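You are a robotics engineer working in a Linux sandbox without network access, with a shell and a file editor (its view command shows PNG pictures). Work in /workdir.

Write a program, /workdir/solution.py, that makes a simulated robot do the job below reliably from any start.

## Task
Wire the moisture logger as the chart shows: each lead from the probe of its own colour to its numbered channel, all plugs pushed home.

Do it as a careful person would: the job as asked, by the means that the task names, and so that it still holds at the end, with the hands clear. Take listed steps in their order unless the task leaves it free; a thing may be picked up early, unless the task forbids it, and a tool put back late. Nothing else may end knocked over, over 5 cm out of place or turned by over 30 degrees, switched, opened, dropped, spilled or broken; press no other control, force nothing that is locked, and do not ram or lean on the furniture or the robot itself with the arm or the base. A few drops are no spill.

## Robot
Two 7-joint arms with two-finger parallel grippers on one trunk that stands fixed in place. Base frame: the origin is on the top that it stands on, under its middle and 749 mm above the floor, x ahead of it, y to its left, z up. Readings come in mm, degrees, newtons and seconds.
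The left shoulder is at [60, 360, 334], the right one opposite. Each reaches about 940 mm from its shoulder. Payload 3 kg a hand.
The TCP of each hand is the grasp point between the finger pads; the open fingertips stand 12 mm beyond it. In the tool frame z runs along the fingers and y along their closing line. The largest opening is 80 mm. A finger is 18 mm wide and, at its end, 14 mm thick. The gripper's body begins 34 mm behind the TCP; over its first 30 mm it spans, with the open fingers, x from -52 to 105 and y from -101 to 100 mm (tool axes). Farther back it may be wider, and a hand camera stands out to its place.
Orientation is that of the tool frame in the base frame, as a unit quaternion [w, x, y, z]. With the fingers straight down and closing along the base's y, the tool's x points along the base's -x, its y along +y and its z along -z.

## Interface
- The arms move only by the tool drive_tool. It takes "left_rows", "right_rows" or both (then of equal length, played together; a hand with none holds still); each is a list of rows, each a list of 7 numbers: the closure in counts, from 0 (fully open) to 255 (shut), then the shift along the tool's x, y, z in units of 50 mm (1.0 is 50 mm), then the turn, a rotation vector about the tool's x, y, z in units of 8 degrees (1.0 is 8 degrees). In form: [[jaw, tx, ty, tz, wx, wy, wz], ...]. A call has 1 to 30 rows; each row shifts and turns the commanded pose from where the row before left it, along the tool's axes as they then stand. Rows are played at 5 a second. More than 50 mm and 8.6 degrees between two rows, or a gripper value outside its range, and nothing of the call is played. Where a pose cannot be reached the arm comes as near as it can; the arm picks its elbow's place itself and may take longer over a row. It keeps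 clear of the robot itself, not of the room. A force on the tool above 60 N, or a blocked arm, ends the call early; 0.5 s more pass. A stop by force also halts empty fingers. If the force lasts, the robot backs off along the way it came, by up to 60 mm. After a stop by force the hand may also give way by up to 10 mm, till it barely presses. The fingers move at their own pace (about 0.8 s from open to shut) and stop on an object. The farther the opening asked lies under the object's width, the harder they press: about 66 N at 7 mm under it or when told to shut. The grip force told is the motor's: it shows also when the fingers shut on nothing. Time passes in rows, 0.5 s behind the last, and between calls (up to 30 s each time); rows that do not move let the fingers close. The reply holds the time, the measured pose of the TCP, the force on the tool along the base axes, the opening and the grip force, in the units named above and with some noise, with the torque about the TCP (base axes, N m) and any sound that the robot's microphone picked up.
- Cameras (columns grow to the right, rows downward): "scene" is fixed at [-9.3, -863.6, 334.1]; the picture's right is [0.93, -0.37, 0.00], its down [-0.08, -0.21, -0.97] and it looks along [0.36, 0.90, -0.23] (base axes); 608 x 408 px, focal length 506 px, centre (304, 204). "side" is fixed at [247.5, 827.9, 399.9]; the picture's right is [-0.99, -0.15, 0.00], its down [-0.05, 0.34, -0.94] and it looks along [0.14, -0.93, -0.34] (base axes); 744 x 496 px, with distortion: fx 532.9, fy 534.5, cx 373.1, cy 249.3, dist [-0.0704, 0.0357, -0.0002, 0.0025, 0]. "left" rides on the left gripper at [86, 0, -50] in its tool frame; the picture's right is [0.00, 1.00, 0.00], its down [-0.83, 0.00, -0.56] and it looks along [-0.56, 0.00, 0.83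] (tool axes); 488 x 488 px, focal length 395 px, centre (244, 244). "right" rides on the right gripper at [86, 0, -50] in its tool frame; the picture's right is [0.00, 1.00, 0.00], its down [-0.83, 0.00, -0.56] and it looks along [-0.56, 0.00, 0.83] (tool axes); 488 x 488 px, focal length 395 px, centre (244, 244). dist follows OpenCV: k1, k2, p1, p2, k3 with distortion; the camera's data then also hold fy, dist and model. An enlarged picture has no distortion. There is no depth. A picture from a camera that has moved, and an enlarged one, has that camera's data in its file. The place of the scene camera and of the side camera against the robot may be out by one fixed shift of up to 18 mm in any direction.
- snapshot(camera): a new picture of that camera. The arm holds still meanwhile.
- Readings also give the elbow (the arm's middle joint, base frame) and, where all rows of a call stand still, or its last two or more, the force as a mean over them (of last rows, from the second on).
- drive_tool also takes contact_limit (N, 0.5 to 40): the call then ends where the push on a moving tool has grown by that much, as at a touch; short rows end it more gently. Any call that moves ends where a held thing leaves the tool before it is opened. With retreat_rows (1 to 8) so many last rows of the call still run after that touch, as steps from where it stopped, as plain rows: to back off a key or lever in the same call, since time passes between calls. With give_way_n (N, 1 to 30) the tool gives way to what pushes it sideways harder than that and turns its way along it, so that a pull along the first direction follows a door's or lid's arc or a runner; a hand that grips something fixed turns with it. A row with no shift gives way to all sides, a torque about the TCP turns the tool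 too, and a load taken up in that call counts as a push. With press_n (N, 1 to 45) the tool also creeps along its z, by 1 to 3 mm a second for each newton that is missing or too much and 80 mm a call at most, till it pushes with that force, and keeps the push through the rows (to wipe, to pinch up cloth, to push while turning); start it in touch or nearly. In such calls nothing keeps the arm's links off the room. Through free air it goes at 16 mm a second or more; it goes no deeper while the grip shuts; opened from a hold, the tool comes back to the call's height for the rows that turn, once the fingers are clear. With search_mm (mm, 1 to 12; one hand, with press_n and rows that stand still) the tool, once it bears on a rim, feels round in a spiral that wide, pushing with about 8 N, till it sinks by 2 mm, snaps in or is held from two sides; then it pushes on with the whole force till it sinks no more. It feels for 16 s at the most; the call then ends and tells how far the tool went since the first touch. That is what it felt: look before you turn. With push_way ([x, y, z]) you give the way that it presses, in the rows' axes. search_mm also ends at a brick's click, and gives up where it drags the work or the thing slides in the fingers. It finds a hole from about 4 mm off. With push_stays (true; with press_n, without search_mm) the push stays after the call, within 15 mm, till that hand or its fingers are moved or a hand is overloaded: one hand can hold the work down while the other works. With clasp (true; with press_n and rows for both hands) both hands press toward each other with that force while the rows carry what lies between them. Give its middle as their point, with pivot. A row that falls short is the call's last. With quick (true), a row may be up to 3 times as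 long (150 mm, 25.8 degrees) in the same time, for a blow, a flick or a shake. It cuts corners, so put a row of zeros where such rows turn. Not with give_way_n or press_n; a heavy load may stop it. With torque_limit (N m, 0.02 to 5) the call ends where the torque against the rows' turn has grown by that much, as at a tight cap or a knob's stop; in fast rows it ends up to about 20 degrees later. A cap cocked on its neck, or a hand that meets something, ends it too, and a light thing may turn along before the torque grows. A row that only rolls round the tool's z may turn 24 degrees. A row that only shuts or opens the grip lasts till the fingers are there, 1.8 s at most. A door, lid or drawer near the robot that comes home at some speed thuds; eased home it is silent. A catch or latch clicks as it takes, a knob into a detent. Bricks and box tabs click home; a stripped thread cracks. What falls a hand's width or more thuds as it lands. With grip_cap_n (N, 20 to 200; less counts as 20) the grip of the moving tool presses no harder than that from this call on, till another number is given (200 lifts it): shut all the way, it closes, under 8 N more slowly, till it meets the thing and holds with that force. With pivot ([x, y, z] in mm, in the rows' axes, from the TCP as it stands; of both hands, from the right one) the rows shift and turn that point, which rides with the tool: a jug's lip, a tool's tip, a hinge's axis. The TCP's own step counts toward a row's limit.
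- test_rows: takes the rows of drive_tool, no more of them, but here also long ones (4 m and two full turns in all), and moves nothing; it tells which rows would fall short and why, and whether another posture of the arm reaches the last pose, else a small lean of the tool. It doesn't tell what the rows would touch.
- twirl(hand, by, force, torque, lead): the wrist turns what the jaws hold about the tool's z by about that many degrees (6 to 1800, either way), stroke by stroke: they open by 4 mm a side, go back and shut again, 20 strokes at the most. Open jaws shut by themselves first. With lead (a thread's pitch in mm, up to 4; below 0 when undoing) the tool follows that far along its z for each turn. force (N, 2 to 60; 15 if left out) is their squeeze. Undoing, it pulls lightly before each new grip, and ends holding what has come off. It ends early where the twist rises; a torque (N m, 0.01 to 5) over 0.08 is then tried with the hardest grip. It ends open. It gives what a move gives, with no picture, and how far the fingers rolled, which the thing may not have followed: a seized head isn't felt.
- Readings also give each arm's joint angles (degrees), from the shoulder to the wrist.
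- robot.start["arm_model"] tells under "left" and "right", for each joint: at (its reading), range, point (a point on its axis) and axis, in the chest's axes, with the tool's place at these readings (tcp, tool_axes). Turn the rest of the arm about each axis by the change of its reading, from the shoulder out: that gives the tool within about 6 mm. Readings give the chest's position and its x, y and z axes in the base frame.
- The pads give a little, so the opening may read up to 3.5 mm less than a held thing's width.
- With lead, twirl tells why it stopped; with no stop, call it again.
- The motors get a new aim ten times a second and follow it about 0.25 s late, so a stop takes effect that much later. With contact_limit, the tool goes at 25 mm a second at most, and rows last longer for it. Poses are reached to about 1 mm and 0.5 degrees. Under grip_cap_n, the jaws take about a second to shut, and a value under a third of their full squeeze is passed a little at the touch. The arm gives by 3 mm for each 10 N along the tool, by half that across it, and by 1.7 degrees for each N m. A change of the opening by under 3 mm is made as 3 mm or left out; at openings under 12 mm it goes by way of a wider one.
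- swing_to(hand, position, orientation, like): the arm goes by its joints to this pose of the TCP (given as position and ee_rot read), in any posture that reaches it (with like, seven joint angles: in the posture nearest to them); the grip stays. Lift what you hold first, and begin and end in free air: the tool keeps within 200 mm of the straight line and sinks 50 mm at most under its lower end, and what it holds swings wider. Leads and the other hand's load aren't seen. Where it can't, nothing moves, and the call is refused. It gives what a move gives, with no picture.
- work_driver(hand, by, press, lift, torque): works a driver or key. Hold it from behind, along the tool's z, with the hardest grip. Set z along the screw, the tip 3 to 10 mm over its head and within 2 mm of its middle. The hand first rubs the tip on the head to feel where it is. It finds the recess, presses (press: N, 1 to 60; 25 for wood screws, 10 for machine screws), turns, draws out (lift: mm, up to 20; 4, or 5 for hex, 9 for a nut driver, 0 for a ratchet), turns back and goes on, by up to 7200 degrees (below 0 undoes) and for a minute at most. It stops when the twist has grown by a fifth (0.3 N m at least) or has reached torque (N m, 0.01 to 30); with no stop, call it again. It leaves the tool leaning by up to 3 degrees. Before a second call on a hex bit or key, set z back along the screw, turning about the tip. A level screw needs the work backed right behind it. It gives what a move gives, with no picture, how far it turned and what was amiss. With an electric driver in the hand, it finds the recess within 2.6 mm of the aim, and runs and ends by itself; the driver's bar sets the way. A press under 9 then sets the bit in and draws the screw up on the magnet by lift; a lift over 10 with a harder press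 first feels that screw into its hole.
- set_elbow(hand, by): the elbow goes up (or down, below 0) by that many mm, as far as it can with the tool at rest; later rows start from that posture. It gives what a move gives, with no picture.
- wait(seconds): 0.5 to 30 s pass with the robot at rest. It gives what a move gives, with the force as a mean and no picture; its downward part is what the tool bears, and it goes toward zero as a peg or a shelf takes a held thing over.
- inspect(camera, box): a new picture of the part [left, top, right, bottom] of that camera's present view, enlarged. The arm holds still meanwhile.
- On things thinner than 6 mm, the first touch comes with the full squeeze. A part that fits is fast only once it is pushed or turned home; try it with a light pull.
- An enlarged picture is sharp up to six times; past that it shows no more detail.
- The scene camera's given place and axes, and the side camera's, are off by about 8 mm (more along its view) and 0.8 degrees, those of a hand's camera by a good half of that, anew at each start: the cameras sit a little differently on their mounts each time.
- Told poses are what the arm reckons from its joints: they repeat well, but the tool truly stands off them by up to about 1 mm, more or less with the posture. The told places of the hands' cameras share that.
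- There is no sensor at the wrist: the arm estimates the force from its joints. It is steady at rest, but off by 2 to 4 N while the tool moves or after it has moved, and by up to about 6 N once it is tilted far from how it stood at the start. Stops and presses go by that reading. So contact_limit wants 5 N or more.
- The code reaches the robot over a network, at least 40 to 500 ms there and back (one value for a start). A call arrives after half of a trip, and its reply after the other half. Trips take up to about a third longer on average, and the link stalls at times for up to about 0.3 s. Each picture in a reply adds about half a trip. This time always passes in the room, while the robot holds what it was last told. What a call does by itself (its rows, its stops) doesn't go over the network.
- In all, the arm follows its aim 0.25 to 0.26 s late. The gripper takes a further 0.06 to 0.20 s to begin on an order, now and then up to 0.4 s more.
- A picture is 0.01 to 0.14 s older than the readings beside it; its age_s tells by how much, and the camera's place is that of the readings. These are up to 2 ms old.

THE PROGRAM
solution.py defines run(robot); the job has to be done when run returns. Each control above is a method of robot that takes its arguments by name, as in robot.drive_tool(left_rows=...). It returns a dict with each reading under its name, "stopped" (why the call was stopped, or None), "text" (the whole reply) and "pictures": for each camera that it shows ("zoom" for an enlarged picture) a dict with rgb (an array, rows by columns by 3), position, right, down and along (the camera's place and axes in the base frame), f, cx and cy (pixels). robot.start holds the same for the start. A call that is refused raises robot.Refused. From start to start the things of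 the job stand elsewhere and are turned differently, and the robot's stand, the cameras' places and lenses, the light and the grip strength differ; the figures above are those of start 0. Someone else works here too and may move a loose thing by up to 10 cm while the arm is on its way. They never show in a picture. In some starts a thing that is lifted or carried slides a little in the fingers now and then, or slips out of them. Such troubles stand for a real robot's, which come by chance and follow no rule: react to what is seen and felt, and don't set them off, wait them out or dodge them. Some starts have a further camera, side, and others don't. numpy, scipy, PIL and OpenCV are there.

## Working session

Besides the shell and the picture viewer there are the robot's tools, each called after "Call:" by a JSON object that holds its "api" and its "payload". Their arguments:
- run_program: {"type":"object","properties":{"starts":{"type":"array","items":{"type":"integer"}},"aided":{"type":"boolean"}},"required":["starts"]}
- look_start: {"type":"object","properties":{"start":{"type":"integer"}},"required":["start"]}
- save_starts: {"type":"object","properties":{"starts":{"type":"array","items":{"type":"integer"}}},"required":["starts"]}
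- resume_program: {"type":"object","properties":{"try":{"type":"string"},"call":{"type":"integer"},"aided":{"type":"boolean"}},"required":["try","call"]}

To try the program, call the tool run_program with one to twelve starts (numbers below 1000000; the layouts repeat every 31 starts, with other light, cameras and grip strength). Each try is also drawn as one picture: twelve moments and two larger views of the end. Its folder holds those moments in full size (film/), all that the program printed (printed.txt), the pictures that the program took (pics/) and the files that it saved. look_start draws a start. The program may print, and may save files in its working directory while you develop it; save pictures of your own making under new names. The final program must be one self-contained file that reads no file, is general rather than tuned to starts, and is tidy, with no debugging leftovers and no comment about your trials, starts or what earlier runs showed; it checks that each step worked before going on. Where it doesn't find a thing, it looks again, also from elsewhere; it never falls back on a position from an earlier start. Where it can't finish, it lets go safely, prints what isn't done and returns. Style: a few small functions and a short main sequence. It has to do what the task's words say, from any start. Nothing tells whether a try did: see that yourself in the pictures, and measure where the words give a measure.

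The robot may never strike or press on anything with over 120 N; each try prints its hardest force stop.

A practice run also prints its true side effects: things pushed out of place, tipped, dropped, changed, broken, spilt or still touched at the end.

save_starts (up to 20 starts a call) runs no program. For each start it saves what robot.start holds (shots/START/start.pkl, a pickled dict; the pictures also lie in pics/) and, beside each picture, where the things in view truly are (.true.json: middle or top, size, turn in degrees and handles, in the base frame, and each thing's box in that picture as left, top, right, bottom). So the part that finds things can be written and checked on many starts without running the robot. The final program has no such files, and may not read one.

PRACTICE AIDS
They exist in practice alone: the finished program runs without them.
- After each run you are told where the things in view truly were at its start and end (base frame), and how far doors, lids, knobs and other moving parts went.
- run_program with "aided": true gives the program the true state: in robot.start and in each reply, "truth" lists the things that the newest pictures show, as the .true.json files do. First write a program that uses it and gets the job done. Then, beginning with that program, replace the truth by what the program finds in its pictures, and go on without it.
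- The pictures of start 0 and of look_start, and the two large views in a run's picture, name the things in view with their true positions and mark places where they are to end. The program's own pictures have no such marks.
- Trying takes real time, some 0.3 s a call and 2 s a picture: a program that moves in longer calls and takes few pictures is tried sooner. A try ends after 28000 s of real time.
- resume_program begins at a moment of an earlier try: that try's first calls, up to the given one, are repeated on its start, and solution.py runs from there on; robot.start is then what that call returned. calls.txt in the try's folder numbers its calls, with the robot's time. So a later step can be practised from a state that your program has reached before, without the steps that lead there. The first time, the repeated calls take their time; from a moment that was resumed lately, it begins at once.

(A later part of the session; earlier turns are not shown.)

```bash
cd /workdir && wc -l src/*.py && cat src/a_base.py src/b_arm.py
```

```text
  114 src/a_base.py
  166 src/b_arm.py
  145 src/c_rig.py
  140 src/d_table.py
  180 src/e_plan.py
  184 src/f_act.py
  929 total
"""Wire the moisture logger: every lead from the probe of its colour to the channel on the chart.

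Lengths are in mm and angles in degrees. Places are in the bench frame unless they are called base.
"""
import itertools
from collections import namedtuple

import cv2
import numpy as np
from scipy import ndimage
from scipy.optimize import least_squares, linear_sum_assignment
from scipy.spatial.transform import Rotation

COLOURS = ("red", "yellow", "green", "blue", "white", "black")
WHITE, BLACK = 4, 5
# The log of each colour's red, green and blue against the table's.
TINTS = np.array([[0.3, -0.55, -0.5], [0.35, 0.25, -0.7], [-0.65, 0.2, -0.25],
                  [-0.7, -0.2, 0.4], [0.45, 0.55, 0.6], [-0.8, -0.7, -0.6]])
UP = np.array([0.0, 0.0, 1.0])
FLAT = np.array([1.0, 1.0, 0.0])

SOCKET_HEIGHT = 48.0
CHANNEL_PLACES = 120.0 - 48.0 * np.arange(6)
BARREL_HALF = 17.0
SLEEVE_PLACE = -44.5
RUN_UP = 39.0
CORD_LENGTH = 460.0

CAMERA_PLACE = np.array([86.4, 0.0, -50.5])
CAMERA_WAY = np.array([-0.5625, 0.0, 0.8268])
LOOK_DOWN = -34.0
CARRY_HEIGHT = 92.0
TRAVEL_HEIGHT = 340.0


# ---------------------------------------------------------------- geometry

def heading(yaw):
    yaw = np.radians(yaw)
    return np.stack([np.cos(yaw), np.sin(yaw), 0 * yaw], -1)


def yaw_of(way):
    return np.degrees(np.arctan2(way[..., 1], way[..., 0]))


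def wrap(angle, low=-180.0):
    return (angle - low) % 360.0 + low


def length(way):
    return np.linalg.norm(way, axis=-1)


def grid(*ranges):
    return np.stack(np.meshgrid(*ranges, indexing="ij"), -1).squeeze().astype(float)


def disc(radius):
    steps = np.arange(-int(radius), int(radius) + 1)
    return (length(grid(steps, steps)) <= radius).astype(np.uint8)


def tool_axes(yaw, lean=0.0, flip=0.0):
    """Fingers down, leaning to point toward yaw. The camera is behind them, or ahead with a flip of 180."""
    return Rotation.from_euler("ZYZ", [yaw, 180.0 - lean, flip], degrees=True).as_matrix()


class Bench:
    """The work's frame: on the table under the middle of the logger's face, x into it, y to the left."""

    def __init__(self, origin=(0, 0, 0), yaw=0.0):
        self.set(origin, yaw)

    def set(self, origin, yaw):
        self.origin, self.yaw = np.array(origin, float), yaw
        self.axes = np.array([heading(yaw), heading(yaw + 90), UP])

    def base(self, points):
        return self.origin + points @ self.axes

    def local(self, points):
        return (points - self.origin) @ self.axes.T

    def on_robot(self, points, margin=0.0):
        """Whether points are over or behind the feet of the robot's arms or of its trunk."""
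        x, y, _ = self.base(points).T
        return ((x < 162 + margin) & (abs(y) > 262 - margin)) | ((x < 85) & (abs(y) < 60 + np.maximum(-x, 0)))


class View:
    """A hand camera's picture. The arm's mount is the camera's shift and turn from its told place."""

    def __init__(self, picture, arm):
        self.picture, self.arm, self.rgb = picture, arm, picture["rgb"]

    def camera(self):
        axes = np.array([self.picture[way] for way in ("right", "down", "along")]).T
        turn = Rotation.from_rotvec(self.arm.mount[3:], degrees=True).as_matrix()
        place = self.picture["position"] + axes @ self.arm.mount[:3]
        return self.arm.bench.local(place), self.arm.bench.axes @ axes @ turn

    def project(self, points):
        place, axes = self.camera()
        seen = (points - place) @ axes
        centre = np.array([self.picture["cx"], self.picture["cy"]]) - 0.5
        return seen[..., :2] / np.maximum(seen[..., 2:], 1.0) * self.picture["f"] + centre

    def sample(self, points):
        """The colours at a grid of points; NaN outside the picture and behind the open fingers."""
        image = self.rgb.astype(np.float32)
        image[-160:, :145] = image[-160:, -145:] = np.nan
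        pixels = np.clip(self.project(points), -9, 9999).astype(np.float32)
        return cv2.remap(image, pixels, None, cv2.INTER_LINEAR, borderValue=(np.nan,) * 3)


# ---------------------------------------------------------------- arms

class Arm:
    """One arm with its hand and camera. A pose is a place and the tool's axes as columns."""

    def __init__(self, robot, hand, bench):
        self.robot, self.hand, self.bench = robot, hand, bench
        self.side = 1 if hand == "left" else -1
        self.reply = robot.start
        self.mount = np.zeros(6)
        self.opening = 80.0
        self.parked = False
        self.other = None

    @property
    def shoulder(self):
        start = self.robot.start
        return self.bench.local(np.add(start["arm_model"][self.hand]["point"][0], start["chest position"]))

    @property
    def place(self):
        return self.bench.local(np.array(self.reply[f"{self.hand}_position"], float))

    @property
    def axes(self):
        return self.bench.axes @ Rotation.from_quat(np.roll(self.reply[f"{self.hand}_ee_rot"], -1)).as_matrix()

    @property
    def force(self):
        return self.bench.axes @ self.reply[f"{self.hand}_ft_force"]

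    def holds(self, grip):
        return grip.widths[0] < self.reply[f"{self.hand}_grip_width"] < grip.widths[1]

    def posture(self, places, axes):
        """About how far the wrist is from the shoulder at poses, and how the last joint stands."""
        x, y, z = np.einsum("...i,...ij->j...", places - 207 * axes[..., 2] - self.shoulder, axes)
        return np.hypot(np.hypot(x, y) - 88, z), wrap(-self.side * np.degrees(np.arctan2(y, -x)), -225)

    def strain(self, *poses):
        """0 where the arm goes through these poses with ease, over 1 where it can't."""
        places, axes = map(np.array, zip(*poses))
        stretch, roll = self.posture(places, axes)
        to_arm = length((places - 120 * axes[..., 2] - self.other.shoulder) * FLAT).min()
        to_trunk = length(self.bench.base(places - 60 * axes[..., 2]) * FLAT).min()
        return max(0, (360 - stretch.min()) / 165, (stretch.max() - 620) / 85, (280 - to_arm) / 85,
                   (200 - to_trunk) / 55, (abs(roll + 45).max() - 115) / 44, 2 * (abs(np.diff(roll)) > 180).any())

    def rows(self, poses, step, turn_step=8.0):
        rows, place, axes = [], self.place, self.axes
        for goal, goal_axes in poses:
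            turn = Rotation.from_matrix(axes.T @ goal_axes).as_rotvec(degrees=True)
            count = int(max(length(goal - place) / step, length(turn) / turn_step)) + 1
            for k in range(count):
                now = axes @ Rotation.from_rotvec(turn * k / count, degrees=True).as_matrix()
                rows.append([*((goal - place) @ now / count / 50), *(turn / count / 8)])
            place, axes = goal, goal_axes
        return rows

    def command(self, rows):
        return {f"{self.hand}_rows": [[255 * (1 - self.opening / 80), *map(float, row)] for row in rows]}

    def drive(self, rows, **options):
        self.reply = self.robot.drive_tool(**self.command(rows), **options)
        return not self.reply["stopped"] and "out of reach" not in self.reply["text"]

    def move(self, *poses, step=45.0, **options):
        """Go through the poses in straight lines; tell whether the hand got to the last."""
        rows = self.rows(poses, step)
        return all(self.drive(rows[first:first + 30], **options) for first in range(0, len(rows), 30))

    def can_move(self, *poses):
        return "every row is in reach" in self.robot.test_rows(**self.command(self.rows(poses, 400, 90)))["text"]

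    def set_fingers(self, opening, **options):
        self.opening = opening
        self.drive([np.zeros(6)], **options)

    def rise(self, **options):
        """Go up to the height from which swings clear the work; if need be slowly, or off to one side."""
        outward = heading(yaw_of(self.place - self.shoulder))
        for step, shift in ((45, 0), (15, 0), (15, 60), (15, -60)):
            if self.place[2] < TRAVEL_HEIGHT - 30:
                above = self.place + max(0, 130 - self.place[2]) * UP
                high = self.overhead(above + shift * outward)
                self.move((above + shift * outward / 2, self.axes), (high, self.axes), step=step, **options)
        return self.place[2] > 200

    def overhead(self, place):
        """The nearest place at the travel height that is within easy reach and clear of the other arm."""
        for arm, least, most in ((self.other, 320, np.inf), (self, 310, 640)):
            way = (place - arm.shoulder) * FLAT
            place = place - way + way * np.clip(length(way), least, most) / length(way)
        return place + max(0, TRAVEL_HEIGHT - place[2]) * UP

    def swing_once(self, place, axes):
        bearing = wrap(yaw_of(place - self.shoulder) + self.bench.yaw)
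        like = np.array([-self.side * bearing, 0, 0, 130, 0, 60, self.posture(place, axes)[1]])
        turn = np.roll(Rotation.from_matrix(self.bench.axes.T @ axes).as_quat(), 1)
        try:
            self.reply = self.robot.swing_to(hand=self.hand, position=self.bench.base(place).tolist(),
                                             orientation=turn.tolist(), like=like.tolist())
        except self.robot.Refused:
            return False
        return length(self.place - place) < 10

    def swing(self, place, axes):
        """Go by the joints, elbow up, to a pose high over the place; in two steps where one won't do."""
        self.parked = False
        if not self.rise():
            return False
        place = self.overhead(place)
        if self.swing_once(place, axes):
            return True
        halfway = self.overhead((self.place + place + self.shoulder) / 3 + 40 * UP)
        return self.swing_once(halfway, tool_axes(yaw_of(halfway - self.shoulder))) and self.swing_once(place, axes)

    def park(self):
        """Hold the hand up high, over the other arm's way and well off the wall behind the logger."""
        if not self.parked:
            yaw = -self.side * np.degrees(np.arccos(np.clip((-60 - self.shoulder[0]) / 330, -1, 1)))
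            self.swing(self.shoulder + 330 * heading(yaw) + 390 * UP, tool_axes(yaw))
            self.parked = True

    def approach(self, place, axes):
        self.other.park()
        return self.swing(place, axes)

    def viewpoint(self, target, distance, yaw, lean):
        """A pose within easy reach at which the camera has the target in the middle of its picture."""
        axes = tool_axes(yaw, lean)
        sight = axes @ (CAMERA_PLACE + distance * CAMERA_WAY)
        place = self.overhead(target - sight) * FLAT + (target - sight) * UP
        return place, Rotation.align_vectors([target - place], [sight])[0].as_matrix() @ axes

    def look_from(self, place, axes):
        """A picture from this pose, or from as near to it as the arm gets."""
        if self.swing(place, axes) and length(place - self.place) > 30:
            self.move((place, axes))
        self.set_fingers(80.0)
        return View(self.robot.snapshot(camera=self.hand)["pictures"][self.hand], self)

    def look(self, *aim):
        self.other.park()
        return self.look_from(*self.viewpoint(*aim))


def look_down(arm, target):
    """A close picture from straight over the target, by this arm if it gets there with ease."""
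    options = []
    for looker, yaw in itertools.product((arm, arm.other), range(0, 360, 20)):
        axes = tool_axes(yaw, LOOK_DOWN)
        pose = target - axes @ (CAMERA_PLACE + 240 * CAMERA_WAY), axes
        if (pose[0] - 207 * axes[:, 2])[0] < 0:
            strain = looker.strain(pose, (looker.overhead(pose[0]), axes))
            options.append((strain + 0.6 * (looker is not arm) + abs(looker.posture(*pose)[1] + 45) / 900, looker, pose))
    _, looker, pose = min(options, key=lambda option: option[0])
    looker.other.park()
    return looker.look_from(*pose)


def look_with_either(arm, *aim):
    """A picture by this arm, unless only the other one gets to the viewpoint."""
    return min(arm, arm.other, key=lambda arm: max(0.9, arm.strain(arm.viewpoint(*aim)))).look(*aim)
```

```bash
cd /workdir && cat src/e_plan.py
```

```text
# ---------------------------------------------------------------- choosing a grip

Grip = namedtuple("Grip", "turns skew leans shifts tips opening widths squeeze minds_cords cost")
FIRM = Grip([0], 0, [0, -16, 8, 16], [-3, -8, 4], 0.0, 21, (11, 14.5), 200, 1, 0)
BY_SIDES = Grip([0, 180], 18, [0, 16, 34], [0, -9, 9], 0.0, 23, (10, 15), 40, 0.6, 2)
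BY_ENDS = Grip([90, -90], 18, [0, 18, 34], [0, -6], 9.5, 45, (29, 38), 40, 0, 2.5)
BY_CORD = Grip([0], 0, [0], [0], 0.0, 15, (1.5, 6), 20, 1, 3)
BY_SLEEVE = FIRM._replace(widths=(4.2, 14.5))

Hold = namedtuple("Hold", "cost arm plug grip behind place yaw lean flip")
HAND_BODY = np.vstack([part.reshape(-1, 3) for part in (
    *(grid([-x, x], np.linspace(-101, 101, 15), z) for x, z in ((21, -34), (27, -50), (32, -90))),
    *(grid(x, [-18, 0, 18], z) for x, z in ((-52, -45), (-42, -45), (-32, -45), (50, -60), (74, -56), (95, -44), (113, -58))))])


def is_clear(pose, opening, arm, filled):
    """Whether the hand keeps off the table, the logger, the probes, the robot and the plugs that are in."""
    fingers = np.vstack([grid([-9, 9], [-opening / 2 - 14, opening / 2 + 14], 12),
                         grid([-13, 13], [-opening / 2 - 20, opening / 2 + 20], -25)]).reshape(-1, 3)
    points = pose[0] + np.vstack([HAND_BODY, fingers]) @ pose[1].T
    x, y, z = points.T
    plugged = (x > -65) & (abs(y[:, None] - [socket.y for socket in filled]) < 11).any(1)
    top = np.select([(x > -3) & (abs(y) < 155), (x > -3) & (abs(y) < 435), plugged, (x > -6) & (abs(y) < 435)],
                    [105.5, 71, 56, 35], -9)
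    on_robot = arm.bench.on_robot(points) & (z < 35) | (length((points - arm.other.shoulder) * FLAT) < 95)
    return (z > top).all() and z[:len(HAND_BODY)].min() > 13 and not on_robot.any()


def pose_of(hold):
    return hold.place, tool_axes(hold.yaw, hold.lean, hold.flip)


def raised(pose, height):
    return pose[0] * FLAT + height * UP, pose[1]


def shifted(pose, x=0.0, z=0.0):
    return pose[0] + [x, 0, z], pose[1]


def turning(turn, roll=0.0):
    return Rotation.from_euler("zx", [turn, roll], degrees=True).as_matrix()


def route(hold, goal, turn, roll=0.0):
    """The hand's poses from a hold to a goal.

    It backs the pin out from under what may lie on it, and stays low, off the logger and off its own shoulder.
    """
    back = hold.place - 45 * heading(hold.yaw if hold.grip is BY_CORD else hold.plug.yaw) + 16 * UP
    back[0] = min(back[0], max(hold.place[0], -125))
    centre = hold.arm.shoulder * FLAT
    ways = np.linspace(*np.minimum([back, goal], [-125, np.inf, 0]), 5) - centre
    bow = np.minimum(centre + ways * np.maximum(1, 390 / length(ways))[:, None], [-65, np.inf, 0])
    places = [hold.place, back, *(np.vstack([back, bow, goal]) * FLAT + CARRY_HEIGHT * UP), goal]
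    return [(place, turning(turn * share, roll * share) @ pose_of(hold)[1])
            for place, share in zip(places, np.clip(np.arange(-3, 7) / 4, 0, 1))]


def crowding(obstacles, grip, place, yaw):
    """0 where no lead is under or between the fingers but the one they want, 1 or more where they have no room."""
    other_plugs, other_leads, leads = obstacles
    under = patch(range(-10, 11, 2), np.arange(grip.widths[1] / 2 + 3, grip.opening / 2 + 15))
    between = patch(range(-5, 6) if grip is BY_ENDS else range(-10, 11), np.arange(max(2, grip.widths[0] / 2)))
    cords = read_map(leads, place, yaw, under) / 0.04
    return (read_map(other_plugs, place, yaw, under) / 0.03 + read_map(other_leads, place, yaw, between) / 0.06
            + min(cords, grip.minds_cords))


def holds(table, plug, arms, filled):
    """All the ways to take hold of a plug, or of its cord, that have room and are in reach."""
    spots = [(grip, 0, plug.place, plug.yaw) for grip in (FIRM, BY_SIDES, BY_ENDS)]
    obstacles = table.obstacles(plug.colour)
    for grip, behind, spot, way in spots + [(BY_CORD, *spot) for spot in table.trace_cord(plug)]:
        for turn, skew, shift in itertools.product(grip.turns, {0, grip.skew}, grip.shifts):
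            skew = np.clip(wrap(-2 * (way + turn)) / 2, -skew, skew)
            yaw = way + turn + skew
            place = (spot + shift * heading(yaw)) * FLAT
            crowd = crowding(obstacles, grip, place, yaw)
            if crowd >= 1:
                continue
            cost = grip.cost + 1.5 * crowd + behind / 90 + abs(skew) / 20 + abs(shift - grip.shifts[0]) / 20
            for arm, lean, flip in itertools.product(arms, grip.leans, (0, 180)):
                axes = tool_axes(yaw, lean, flip)
                pose = place + (grip.tips + abs(axes[2]) @ [9, 0, 12]) * UP, axes
                strain = arm.strain(pose)
                if strain < 1 and is_clear(pose, grip.opening, arm, filled):
                    yield Hold(cost + strain + abs(lean) / 80, arm, plug, grip, behind, pose[0], yaw, lean, flip)


def staleness(hold, tries):
    """Grows with every earlier try at the same plug, the more the more it was like this one."""
    return sum(0.4 + (length(old.place - hold.place) < 35) * (1.2 + 3 * (old.arm is hold.arm and old.flip == hold.flip))
               for old in tries if old.grip is hold.grip and old.plug.socket == hold.plug.socket)


def turn_home(plug):
    """The turn that points a plug at the logger without curling its cord."""
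    return -wrap(plug.yaw, -90 if plug.is_left else -270)


def roll_at(socket, arms):
    """How far the hand rolls about the plug, to keep off an arm's foot that stands beside the socket."""
    return sum(37 * arm.side for arm in arms if length(arm.shoulder * FLAT - [0, socket.y, 0]) < 215)


def route_to_socket(hold):
    """The hand's poses until the pin stands just before its socket."""
    turn, place = turn_home(hold.plug), np.array([-BARREL_HALF - RUN_UP, hold.plug.socket.y, SOCKET_HEIGHT - 1])
    roll = roll_at(hold.plug.socket, (hold.arm, hold.arm.other))
    return route(hold, place + turning(turn, roll) @ (hold.place - hold.plug.place), turn, roll)


def is_workable(hold, poses, filled):
    if hold.grip is FIRM:
        poses = [*poses, shifted(poses[-1], x=RUN_UP)]
    return (hold.arm.strain(*poses) < 1
            and all(is_clear(pose, hold.grip.opening, hold.arm, filled) for pose in poses[:0:-1]))


def is_handy(plug, arms, filled):
    """Whether a plug that lay so could go straight into its socket."""
    for lean, flip, arm in itertools.product(FIRM.leans, (0, 180), arms):
        hold = Hold(0, arm, plug, FIRM, 0, plug.place - 3 * heading(plug.yaw) + 8 * UP, plug.yaw, lean, flip)
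        if (arm.strain(pose_of(hold)) < 0.6 and is_clear(shifted(pose_of(hold), x=15), FIRM.opening, arm, filled)
                and is_workable(hold, route_to_socket(hold), filled)):
            return True
    return False


def route_to_rest(hold, spots, filled):
    """The hand's poses that leave the plug in the first of the spots where it lies handy, or None."""
    arm, plug = hold.arm, hold.plug
    for spot in spots:
        trailing = hold.behind > 100
        turns = sorted([0, turn_home(plug) / 2], key=lambda turn: abs(abs(turn_home(plug) - turn) - 90))
        for turn in [wrap(yaw_of(plug.place - spot) - hold.yaw)] if trailing else turns:
            goal, yaw = spot + turning(turn) @ (hold.place - plug.place), plug.yaw + turn
            if trailing:
                yaw = hold.yaw + turn
                goal = spot * FLAT - hold.behind * heading(yaw) + hold.place * UP
            slack = all(150 < length(place - [-44, end.y, 0]) < CORD_LENGTH - hold.behind + spare
                        for place, spare in ((hold.place, 99), (goal, -30)) for end in filled if end.colour == plug.colour)
            if slack and abs(turn) < 100:
                poses = route(hold, goal, turn)
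                if is_workable(hold, poses, filled) and is_handy(plug._replace(place=spot, yaw=yaw), (arm, arm.other), filled):
                    return poses
    return None


def with_socket(plug, plugs, sockets, filled):
    """A lead's left end goes into the left one of its sockets, so that its cord makes no loop."""
    pair = sorted(socket for socket in sockets if socket.colour == plug.colour)
    mates = [mate for mate in plugs if mate.colour == plug.colour and mate is not plug]
    is_left = plug.place[1] > mates[0].place[1] if mates else plug.yaw > 0
    socket = (max if is_left else min)(socket for socket in pair if socket not in filled)
    return plug._replace(socket=socket, is_left=socket == pair[1])


def plans(table, plugs, arms, sockets, filled, tries):
    """Holds with their routes, the best first.

    Plugs near the logger go before wired leads cover them, and a cramped socket goes before its neighbour.
    """
    options = []
    for plug in (with_socket(plug, table.plugs, sockets, filled) for plug in plugs):
        begun = any(socket.colour == plug.colour for socket in filled)
        wait = min(-plug.place[0], 220) / 33 + 1.5 * (plug.socket.y in CHANNEL_PLACES and not begun)
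        wait += sum(30 for socket in sockets
                    if socket not in filled and roll_at(socket, arms) and 0 < abs(socket.y - plug.socket.y) < 100)
        for hold in holds(table, plug, arms, filled):
            strain = hold.arm.strain(*route_to_socket(hold)) if hold.grip is FIRM else 0.3
            strain -= 3 * (hold.grip is FIRM and any(last.plug.socket == plug.socket for last in tries[-1:]))
            options.append((hold.cost + wait + strain + staleness(hold, tries) + 0.3 * hold.arm.parked, hold))
    for _, hold in sorted(options, key=lambda option: option[0]):
        poses = route_to_socket(hold) if hold.grip is FIRM else route_to_rest(hold, table.free_spots(hold.plug), filled)
        if poses and is_workable(hold, poses, filled):
            yield hold, poses
```

```bash
cd /workdir && cat src/f_act.py
```

```text
# ---------------------------------------------------------------- handling

def take(hold):
    """Lower the fingers until they touch, and shut them; tell whether they hold what they should."""
    arm, pose = hold.arm, pose_of(hold)
    if not arm.move(raised(pose, 130), raised(pose, 95)):
        return False
    if arm.move(shifted(pose, z=12), step=20, contact_limit=9):
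        arm.move(shifted(pose, z=-1.5), step=2.5, contact_limit=6)
    arm.set_fingers(0.0, grip_cap_n=hold.grip.squeeze)
    dbg('  took', arm.place - hold.place, arm.reply[f"{arm.hand}_grip_width"]); dbg_snap(arm)
    return arm.holds(hold.grip)


def let_go(arm, opening):
    arm.set_fingers(opening)
    along_fingers = UP - arm.axes[:, 1] * arm.axes[2, 1]
    arm.move((arm.place + (110 - arm.place[2]) * along_fingers, arm.axes), step=20, contact_limit=12)
    arm.rise(contact_limit=12)


def lay_down(arm, grip, poses):
    """Carry the plug through the poses; where it catches, lower it there."""
    arrived = arm.move(*poses, contact_limit=12)
    if not arrived and arm.holds(grip):
        arm.move(raised((arm.place, arm.axes), poses[-1][0][2]), step=10, contact_limit=6)
    dbg('  laid', arrived, arm.place - poses[-1][0], arm.reply[f"{arm.hand}_grip_width"]); dbg_snap(arm, not arrived)


def bear(arm, rest, force, end):
    """Step along the socket until the hand pushes with this force or is at the end; tell whether the plug snapped in.

    The steps give way to side loads, which would bind the pin. Rest is what the force reads without a load.
    """
    snapped = False
    for _ in range(22):
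        lack = arm.force - rest + [force, 0, 0]
        if snapped or abs(lack[0]) < 3 or (arm.place[0] - end) * force > 0:
            break
        snapped = "snap" in arm.reply["text"]
        arm.drive(arm.rows([(arm.place + np.clip(0.2 * lack, -2.5, 2.5), arm.axes)], 2) + [np.zeros(6)] * 2)
    return snapped or "snap" in arm.reply["text"]


def press(arm, rest, force, end):
    snapped = bear(arm, rest, force, end)
    dbg('  press', (arm.place[0] - end).round(1), (arm.force - rest).round(), snapped)
    arm.drive(np.zeros((2, 6)))
    bear(arm, rest, 0, end)
    return snapped


def press_by_sleeve(arm, force):
    """Shut the fingers behind the barrel and push it, so that they can't slip."""
    rest = arm.force
    arm.set_fingers(0.0, grip_cap_n=BY_SLEEVE.squeeze)
    return arm.holds(BY_SLEEVE) and press(arm, rest, force, SLEEVE_PLACE + 9)


def enter(arm, ready):
    """Feel for the socket and slide the pin in up to its catch. A pin that jams is aslant and is levelled."""
    for _ in range(3):
        arm.drive(np.zeros((2, 6)), press_n=15, push_way=arm.axes[0].tolist(), search_mm=6)
        short, _, high = arm.place - ready[0] - [RUN_UP, 0, 0]
        dbg('  push', arm.place - ready[0] - [RUN_UP, 0, 0]); dbg_snap(arm, short < -15)
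        if short > -15:
            return True
        mouth = np.array([0, arm.place[1], SOCKET_HEIGHT])
        tilt = Rotation.from_euler("y", -np.clip(3 * high, -6, 6), degrees=True).as_matrix()
        arm.move((mouth + tilt @ (arm.place - mouth), tilt @ arm.axes), step=2)
    return False


def push_home(arm, ready):
    """Put the held plug into the socket before it; tell whether it snapped in."""
    rest = arm.force
    if not enter(arm, ready):
        press(arm, rest, -20, ready[0][0])
        return False
    if press(arm, rest, 52, ready[0][0] + RUN_UP + 3):
        return True
    arm.set_fingers(FIRM.opening)
    arm.move((np.array([SLEEVE_PLACE - 11, *ready[0][1:]]), ready[1]), step=10, contact_limit=12)
    return press_by_sleeve(arm, 52) or arm.holds(BY_SLEEVE)


def carry_out(hold, poses, filled):
    """Take the plug to its socket or its resting place, or else put it back."""
    arm = hold.arm
    if take(hold):
        poses = [shifted(pose, z=arm.place[2] - hold.place[2]) for pose in poses]
        if hold.grip is not FIRM:
            lay_down(arm, hold.grip, [*poses[1:-1], shifted(poses[-1], z=1)])
        elif arm.move(*poses[1:], contact_limit=12) and arm.holds(FIRM) and push_home(arm, poses[-1]):
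            filled[hold.plug.socket] = arm, (np.array([SLEEVE_PLACE, *poses[-1][0][1:]]), poses[-1][1])
        elif arm.holds(FIRM):
            dbg('  back from', arm.place); dbg_snap(arm, True)
            reached = np.argmin([length(place - arm.place) for place, _ in poses[:-1]])
            lay_down(arm, FIRM, [*poses[reached:1:-1], raised(poses[0], 30), shifted(poses[0], z=1)])
    let_go(arm, hold.grip.opening + 2)


def get_ready(hold, poses):
    """Bring the hand over the hold; tell whether the arm can go the whole way from there."""
    there = hold.arm.approach(*poses[0])
    hold.arm.opening = hold.grip.opening
    return there and hold.arm.can_move(raised(poses[0], 130), *poses)


def survey(arm, x):
    """Pictures of the whole field, from the end that is nearer to the hand."""
    stops = [(arm.side * y, lean) for y, lean in ((-340, -10), (-30, LOOK_DOWN), (300, LOOK_DOWN))]
    return [look_with_either(arm, [x, y, 0], 440, -90 * arm.side, lean)
            for y, lean in sorted(stops, reverse=bool(arm.place[1] > 0))]


def handle_one_plug(table, arms, sockets, filled, tries):
    """Look closely at the most pressing plug and move it on. Gives the arm that did, or None if there is none."""
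    first = next(plans(table, table.plugs, arms, sockets, filled, tries), None)
    dbg_plan('plan', table, filled, first)
    if first is None:
        return None
    aim, arm = first[0], first[0].arm
    close = arm.look(aim.place, 230, yaw_of(aim.place - arm.shoulder) - 45 * arm.side, LOOK_DOWN)
    table = Table(table.views + [close], filled)
    same = [plug for plug in table.plugs if plug.colour == aim.plug.colour and length(plug.place - aim.plug.place) < 30]
    for hold, poses in itertools.islice(plans(table, same, arms, sockets, filled, tries), 3):
        dbg_plan(' close', table, filled, (hold, poses))
        tries.append(hold)
        if get_ready(hold, poses):
            carry_out(hold, poses, filled)
            return hold.arm
        dbg('  NOT READY')
    tries.append(aim)
    return arm


def is_home(arm, pose):
    """Press a plug that was put in once more; tell whether it is still there."""
    arm.approach(*pose)
    arm.opening = FIRM.opening
    reached = arm.move(raised(pose, 130)) and arm.move(pose, contact_limit=9)
    if reached:
        press_by_sleeve(arm, 45)
    gone = reached and not arm.holds(BY_SLEEVE)
    dbg('GONE' if gone else '  ck', int(pose[0][1]), reached, (arm.place - pose[0])[0].round(1), arm.reply[f"{arm.hand}_grip_width"])
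    let_go(arm, FIRM.opening)
    return not gone


def wire(arms, sockets):
    """Fill the sockets one by one and check them all at the end. Gives those that are filled."""
    filled, tries, arm, idle = {}, [], arms[0], 0
    for _ in range(36):
        table = Table(survey(arm, (-215, -130, -290)[idle // 2]), filled)
        worker = handle_one_plug(table, arms, sockets, filled, tries)
        arm, idle = (worker, 0) if worker else (arm.other, idle + 1)
        if len(filled) == len(sockets):
            filled = {socket: seat for socket, seat in sorted(filled.items(), key=lambda item: item[1][0].side)
                      if roll_at(socket, arms) or is_home(*seat)}
        if len(filled) == len(sockets) or idle == 6:
            break
    return filled


def run(robot):
    bench = Bench()
    arms = [Arm(robot, "left", bench), Arm(robot, "right", bench)]
    arms[0].other, arms[1].other = arms[1], arms[0]
    sockets = locate_logger(arms) and (find_sockets(arms, 300) or find_sockets(arms, 330))
    if not sockets:
        print("Nothing is wired: the logger, the probes or the chart could not be made out.")
        return
    dbg(*['%s%d' % ('rygbwk'[c], round(y)) for c, y in sockets], arms[0].shoulder[:2], arms[1].shoulder[:2]); KEEP.update(bench=(bench.origin, bench.yaw), mounts={a.hand: a.mount for a in arms})
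    filled = wire(arms, sockets)
    dbg_end(arms, sockets)
    for arm in arms:
        arm.park()
    for socket in sockets:
        if socket not in filled:
            print(f"Not done: the {COLOURS[socket.colour]} lead is not in its",
                  "channel." if socket.y in CHANNEL_PLACES else "probe.")
```

```bash
cd /workdir && cat src/c_rig.py src/d_table.py
```

```text
# ---------------------------------------------------------------- logger, probes and chart

Socket = namedtuple("Socket", "colour y")


def find_probe_row(views):
    """A rough bench frame (base origin and yaw) from the row of the four gaudy probes, or None."""
    points = grid(np.arange(-200, 1000, 3), np.arange(-800, 800, 3), 58)
    hues = ((0, 12, 0.55), (47, 13, 0.65), (138, 30, 0.4), (222, 20, 0.45))
    blobs = [[] for _ in hues]
    for view in views:
        rgb = np.nan_to_num(view.sample(view.arm.bench.local(points)))
        hue, saturation, value = cv2.split(cv2.cvtColor(rgb, cv2.COLOR_RGB2HSV))
        for found, (middle, spread, least) in zip(blobs, hues):
            mask = (abs(wrap(hue - middle)) < spread) & (saturation > least) & (value > 45)
            labels, count = ndimage.label(ndimage.distance_transform_edt(ndimage.binary_fill_holes(mask)) > 4)
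            found += [points[labels == k + 1].mean(0) for k in range(count)]
    best, least_bend = None, 25.0
    for four in map(np.array, itertools.product(*blobs)):
        middle = four.mean(0)
        _, (_, bend, _), (way, _, _) = np.linalg.svd(four - middle)
        along = np.sort((four - middle) @ way)
        gaps = np.diff(along)
        if gaps.min() > 60 and 350 < gaps.max() < 520 and bend < least_bend:
            inward = np.cross(way, UP) * np.sign(np.cross(way, UP) @ middle)
            logger = middle + way * (along[gaps.argmax()] + gaps.max() / 2)
            best, least_bend = (logger - 16 * inward - 63 * UP, yaw_of(inward)), bend
    return best


def find_holes(view, left, right, leeway, count):
    """The clearest holes in a stretch of the sockets' plane, from left to right, or None."""
    points = grid(0, np.arange(right, left, 0.5), SOCKET_HEIGHT + np.arange(-leeway - 7, leeway + 7, 0.5))
    shade = np.log(np.nan_to_num(view.sample(points)).sum(-1) + 20)
    ring = disc(10) - np.pad(disc(8), 2)
    contrast = cv2.erode(cv2.dilate(shade, disc(2)), ring, borderValue=0) - cv2.dilate(shade, disc(3))
    labels, found = ndimage.label(contrast > 0.25)
    blobs = [np.where(labels == k + 1, contrast - 0.25, 0) for k in range(found)]
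    holes = [np.tensordot(blob, points, 2) / blob.sum() for blob in sorted(blobs, key=np.sum)[-count:]]
    return np.array(sorted(holes, key=lambda hole: -hole[1])) if found >= count else None


def sight_channels(view):
    """Where the logger's six sockets are in the picture, or None."""
    holes = find_holes(view, 165, -165, 30, 6)
    if holes is None or abs(np.diff(holes, 2, axis=0)).max() > 3:
        return None
    return view.project(holes)


def adjust(arms, sightings):
    """Fit the bench frame and both cameras' mounts to all sightings of the logger's sockets."""
    bench = arms[0].bench

    def misfit(guess):
        bench.set(guess[:3], guess[3])
        arms[0].mount, arms[1].mount = guess[4:].reshape(2, 6)
        errors = [view.project(grid(0, CHANNEL_PLACES, SOCKET_HEIGHT)) - seen for view, seen in sightings]
        return np.append(errors, [arm.mount / [8, 8, 10, 1, 1, 1] for arm in arms])

    misfit(least_squares(misfit, np.r_[bench.origin, bench.yaw, arms[0].mount, arms[1].mount]).x)


def name_colours(samples):
    """Which colour each of six samples is, given that every colour occurs once."""
    tints = np.log(np.array(samples) + 8.0)
    return linear_sum_assignment(length((tints - tints.mean(0))[:, None] - (TINTS - TINTS.mean(0))) ** 2)[1]


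def glyphs(shade):
    """The box and the size-free shape of every printed character in a grey picture."""
    ink = 1 - shade / cv2.morphologyEx(shade + 1, cv2.MORPH_CLOSE, disc(12))
    boxes = ndimage.find_objects(ndimage.label(ink > 0.35)[0])
    return [(box, cv2.resize(ink[box] / ink[box].max(), (12, 20), interpolation=cv2.INTER_AREA).ravel())
            for box in boxes if ink[box].shape[0] > 16 and 5 < ink[box].shape[1] < ink[box].shape[0]]


def read_chart(chart, logger):
    """For each colour the logger's socket that bears the number printed in that colour's row, or None."""
    numbers = []
    for place in CHANNEL_PLACES:
        label = logger.sample(grid(0, place - np.arange(-14, 14, 0.6), SOCKET_HEIGHT + np.arange(37, 8, -0.6)))
        numbers += [shape for _, shape in glyphs(np.nan_to_num(label).mean(-1).T)]
    rgb = chart.rgb[::-1, ::-1].astype(np.float32)
    shade = rgb.mean(-1)
    labels, _ = ndimage.label(shade > 0.8 * np.median(shade[180:330, 150:340]))
    sheet = ndimage.binary_fill_holes(labels == np.bincount(labels[180:330, 150:340].ravel()).argmax())
    rows = []
    for (down, across), shape in glyphs(shade):
        row = (down.start + down.stop) // 2
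        if sheet[down, across].all():
            left, right = np.flatnonzero(sheet[row])[[0, -1]]
            swatch = int(left + 0.085 * (right - left))
            if across.start > left + 0.8 * (right - left):
                rows.append((rgb[row - 4:row + 5, swatch - 4:swatch + 5].mean((0, 1)), shape))
    if len(rows) < 6 or len(numbers) != 6:
        return None
    swatches, shapes = map(np.array, zip(*rows[-6:]))
    unlikeness = 1 - np.corrcoef(shapes, numbers)[:6, 6:]
    chosen = linear_sum_assignment(unlikeness)
    dbg('chart', unlikeness[chosen].max(), np.sort(unlikeness.ravel())[6])
    return dict(zip(name_colours(swatches), CHANNEL_PLACES[chosen[1]])) if unlikeness[chosen].max() < 0.35 else None


def locate_logger(arms):
    """Set the bench frame roughly, looking in ever more directions until the probes are seen."""
    views = []
    for arm in arms:
        arm.move((arm.place * FLAT + 420 * UP, arm.axes))
    for yaw, lean in ((10, -18), (0, -34), (45, -10), (-20, 0)):
        for arm in sorted(arms, key=lambda arm: arm.side * arm.place[1]):
            views.append(arm.look_from(np.array([340.0, arm.side * 200, 450]), tool_axes(arm.side * yaw, lean)))
        row = find_probe_row(views)
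        if row:
            arms[0].bench.set(*row)
            return True
    return False


def find_sockets(arms, distance):
    """Calibrate on the logger's sockets, then find the probes and read the chart: all twelve sockets, or None."""
    sightings, charts = [], []
    for arm in arms:
        for nearer, yaw, lean in ((0, 0, 18), (10, -35, 12), (60, 0, 25), (50, 0, -8), (10, 35, 12)):
            view = arm.look(SOCKET_HEIGHT * UP, distance - nearer, arm.side * yaw, lean)
            seen = sight_channels(view)
            if seen is not None:
                sightings.append((view, seen))
                adjust(arms, sightings)
        dbg(arm.hand, len(sightings), arm.mount, arm.bench.origin, round(arm.bench.yaw, 1))
        if sum(view.arm is arm for view, _ in sightings) < 3:
            return None
        charts.append(arm.look([190, 0, 215], distance + 130, 0, 28))
    rows = [look_with_either(arm, [0, arm.side * 310, SOCKET_HEIGHT], distance - 70, 0, 8) for arm in arms[::-1]]
    probes = [find_holes(view, y + 140, y - 140, 4, 3) for view, y in zip(rows, (-310, 310))]
    readings = (read_chart(chart, view) for chart in charts for view, _ in sightings)
    channels = next(filter(None, readings), None)
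    if channels is None or any(holes is None for holes in probes):
        return None
    tops = [np.nanmean(view.sample(hole + grid(np.arange(12, 30), np.arange(-9, 10), 20)), (0, 1))
            / np.median(view.rgb[:150], (0, 1)) * 120 for view, holes in zip(rows, probes) for hole in holes]
    return ([Socket(colour, hole[1]) for colour, hole in zip(name_colours(tops), np.vstack(probes))]
            + [Socket(colour, y) for colour, y in channels.items()])


# ---------------------------------------------------------------- leads on the table

FIELD = grid(np.arange(-460, 0), np.arange(-620, 620), 6)
Plug = namedtuple("Plug", "colour place yaw socket is_left", defaults=(None, None))


def patch(along, across):
    """Points to either side of a line, in its own frame."""
    return grid(np.array(along), np.union1d(across, np.negative(across))).reshape(-1, 2)


def read_map(layer, place, yaw, points):
    """The mean of a map of the field over a patch, for any number of places and yaws."""
    spots = (place[..., None, :] + points[:, :1] * heading(yaw)[..., None, :]
             + points[:, 1:] * heading(yaw + 90)[..., None, :] - FIELD[0, 0])
    return ndimage.map_coordinates(layer, [spots[..., 0], spots[..., 1]], order=1).mean(-1)


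def outline(plugs, rear, front, width):
    """A map of the field with a stripe along each of the plugs."""
    layer = np.zeros(FIELD.shape[:2], np.float32)
    for plug in plugs:
        ends = np.rint(plug.place + np.outer([rear, front], heading(plug.yaw)) - FIELD[0, 0]).astype(int)
        cv2.line(layer, *ends[:, 1::-1].tolist(), 1, width)
    return layer


def tint_map(views, filled):
    """The field from above, each spot from the nearest camera, as tints against the table around it."""
    tints, nearest = np.zeros(FIELD.shape, np.float32), np.full(FIELD.shape[:2], np.inf)
    for view in views:
        rgb, rays = view.sample(FIELD), view.camera()[0] - FIELD
        raised = FIELD + rays * (SOCKET_HEIGHT - 6) / rays[..., 2:]
        rgb[(FIELD[..., 0] > -6) & (abs(FIELD[..., 1]) > 185)] = np.nan
        for socket in filled:
            rgb[(raised[..., 0] > -48) & (abs(raised[..., 1] - socket.y) < 11)] = np.nan
        better = (length(rays) < nearest) & ~np.isnan(rgb[..., 0])
        if better[2::4, 2::4].any():
            coarse = rgb[2::4, 2::4]
            coarse = np.where(np.isnan(coarse), np.nanmedian(coarse, (0, 1)), coarse).astype(np.uint8)
            table = cv2.resize(cv2.medianBlur(coarse, 25), FIELD.shape[1::-1])
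            tints[better] = np.log((rgb[better] + 4) / (table[better] + 4.0))
            nearest[better] = length(rays[better])
    return tints


def ramp(value, zero, one):
    return np.clip((value - zero) / (one - zero), 0, 1)


def colour_layers(tints):
    """For each colour a map, from 0 to 1, of how surely a spot shows it."""
    light = tints.mean(-1)
    hues = TINTS[:4] - TINTS[:4].mean(1, keepdims=True)
    gaudy = np.moveaxis(tints @ (hues.T / length(hues)), -1, 0)
    gaudy = ramp(gaudy / length(hues)[:, None, None], 0.33, 0.55) * (gaudy == gaudy.max(0))
    # Unlike a shadow, a black barrel is bluer than the wood; a black cord is narrow, but wider than a seam.
    barrel = ramp(light, 0, -0.2) * ramp(tints[..., 2] - tints[..., 0], 0.04, 0.12)
    seamless = cv2.morphologyEx(light, cv2.MORPH_CLOSE, disc(1.5))
    cord = ramp(seamless - 1.5 * cv2.morphologyEx(np.minimum(seamless, 0), cv2.MORPH_BLACKHAT, disc(5)), -0.8, -1.2)
    plain = np.array([ramp(light, 0.12, 0.3), np.maximum(barrel, cord)])
    return np.concatenate([gaudy, plain * (1 - gaudy.max(0))], dtype=np.float32)


class Table:
    """What lies before the logger: the loose plugs, and maps of where leads are in the way."""
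    BARREL = patch(range(-15, 16, 3), [0, 3, 6])
    BESIDE = np.vstack([patch(range(-15, 16, 3), [8.5]), patch([-22, -19, 19, 22], [6, 7])])
    PIN = patch(range(19, 45, 2), [0, 1])
    AHEAD = patch(range(52, 66, 2), [0, 2])
    SLEEVE = patch(range(-24, -18), [0, 2])
    CORD = patch(range(-40, -28, 2), [0, 1])

    def __init__(self, views, filled):
        self.views = views
        self.layers = colour_layers(tint_map(views, filled))
        self.plugs = [plug for colour in range(6)
                      for plug in self.find_plugs(colour, 2 - sum(socket.colour == colour for socket in filled))]
        self.leads = (self.layers > 0.7).astype(np.float32)
        self.leads[BLACK] *= 1 - outline(self.plugs, -17, 17, 28) + outline(self.plugs, -9, 9, 10)

    def obstacles(self, colour):
        """Maps of the plugs of other colours, of the leads of other colours, and of all leads."""
        plugs = [plug for plug in self.plugs if plug.colour != colour]
        return (np.maximum(outline(plugs, -11, 11, 13), outline(plugs, -24, 44, 6)),
                np.delete(self.leads, colour, 0).max(0), self.leads.max(0))

    def likeness(self, colour, place, yaw):
        parts = ((colour, self.BARREL, 1), (colour, self.BESIDE, -0.7), (colour, self.CORD, 0.2),
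                 (colour, self.AHEAD, -0.2), (WHITE, self.PIN, 0.3), (BLACK, self.SLEEVE, 0.3))
        return sum(weight * read_map(self.layers[layer], place, yaw, part) for layer, part, weight in parts)

    def best_fit(self, colour, places, yaws):
        """The likeliest plug at or near these places and yaws, with its score."""
        for steps in np.outer([1.5, 0.6, 0.25, 0], range(-3, 4)):
            scores = self.likeness(colour, places[:, None], yaws[None])
            k, j = np.unravel_index(scores.argmax(), scores.shape)
            plug = Plug(colour, places[k], wrap(yaws[j]))
            places, yaws = plug.place + grid(steps, steps, 0).reshape(-1, 3), plug.yaw + 2.5 * steps
        return scores.max(), plug

    def find_plugs(self, colour, count):
        """Up to so many plugs of a colour; a plug's place is the middle of its barrel, its yaw that of its pin."""
        places = FIELD[::3, ::3][cv2.blur(self.layers[colour], (11, 11))[::3, ::3] > 0.55]
        if colour in (WHITE, BLACK):
            places = places[~self.views[0].arm.bench.on_robot(places, 6)]
        for _ in range(count):
            if len(places):
                score, plug = self.best_fit(colour, places, np.arange(0, 360, 12))
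                reverse = self.best_fit(colour, plug.place[None], np.array([plug.yaw + 180]))
                score, plug = reverse if reverse[0] > score else (score, plug)
                places = places[length(places - plug.place) > 33]
                dbg_score(plug, score)
                if score > (1.05 if colour in (WHITE, BLACK) else 0.8):
                    yield plug

    def trace_cord(self, plug):
        """Clearly seen spots of a plug's cord: how far from the plug, the place and the yaw toward the plug."""
        layer, place, yaw, unseen = self.layers[plug.colour], plug.place - 25 * heading(plug.yaw), plug.yaw, 0
        turns = np.arange(-40, 41, 4)
        for behind in range(30, 400, 5):
            scores = read_map(layer, place, yaw + turns, patch(range(-16, -3, 2), [0, 1, 2]))
            yaw = yaw + turns[np.argmax(scores - (turns / 60) ** 2)]
            place = place - 5 * heading(yaw)
            unseen = 0 if read_map(layer, place, yaw, patch([-5, 0, 5], [0, 1])) > 0.7 else unseen + 5
            if unseen > 80:
                return
            if not unseen and behind >= 45 and behind % 15 == 0:
                yield behind, place, wrap(yaw)

    def free_spots(self, plug):
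        """Places to lay a plug down, the roomiest and nearest first."""
        room = ndimage.distance_transform_edt(cv2.blur(self.obstacles(plug.colour)[1], (4, 4)) < 0.6)
        spots = grid(np.arange(-335, -120, 15), np.arange(-440, 441, 20), 6).reshape(-1, 3)
        spots = spots[length(spots - plug.place) > 45]
        tight = read_map(ramp(room, 14, 2), spots, plug.yaw, patch(range(-20, 50, 5), range(0, 30, 5)))
        tight += 2 * read_map(ramp(room, 36, 10), spots, plug.yaw, patch([0, -3], [0, 3])) ** 2
        return spots[np.argsort(250 * tight + length(spots - plug.place) + abs(spots[:, 1]) / 4)][:120]
```

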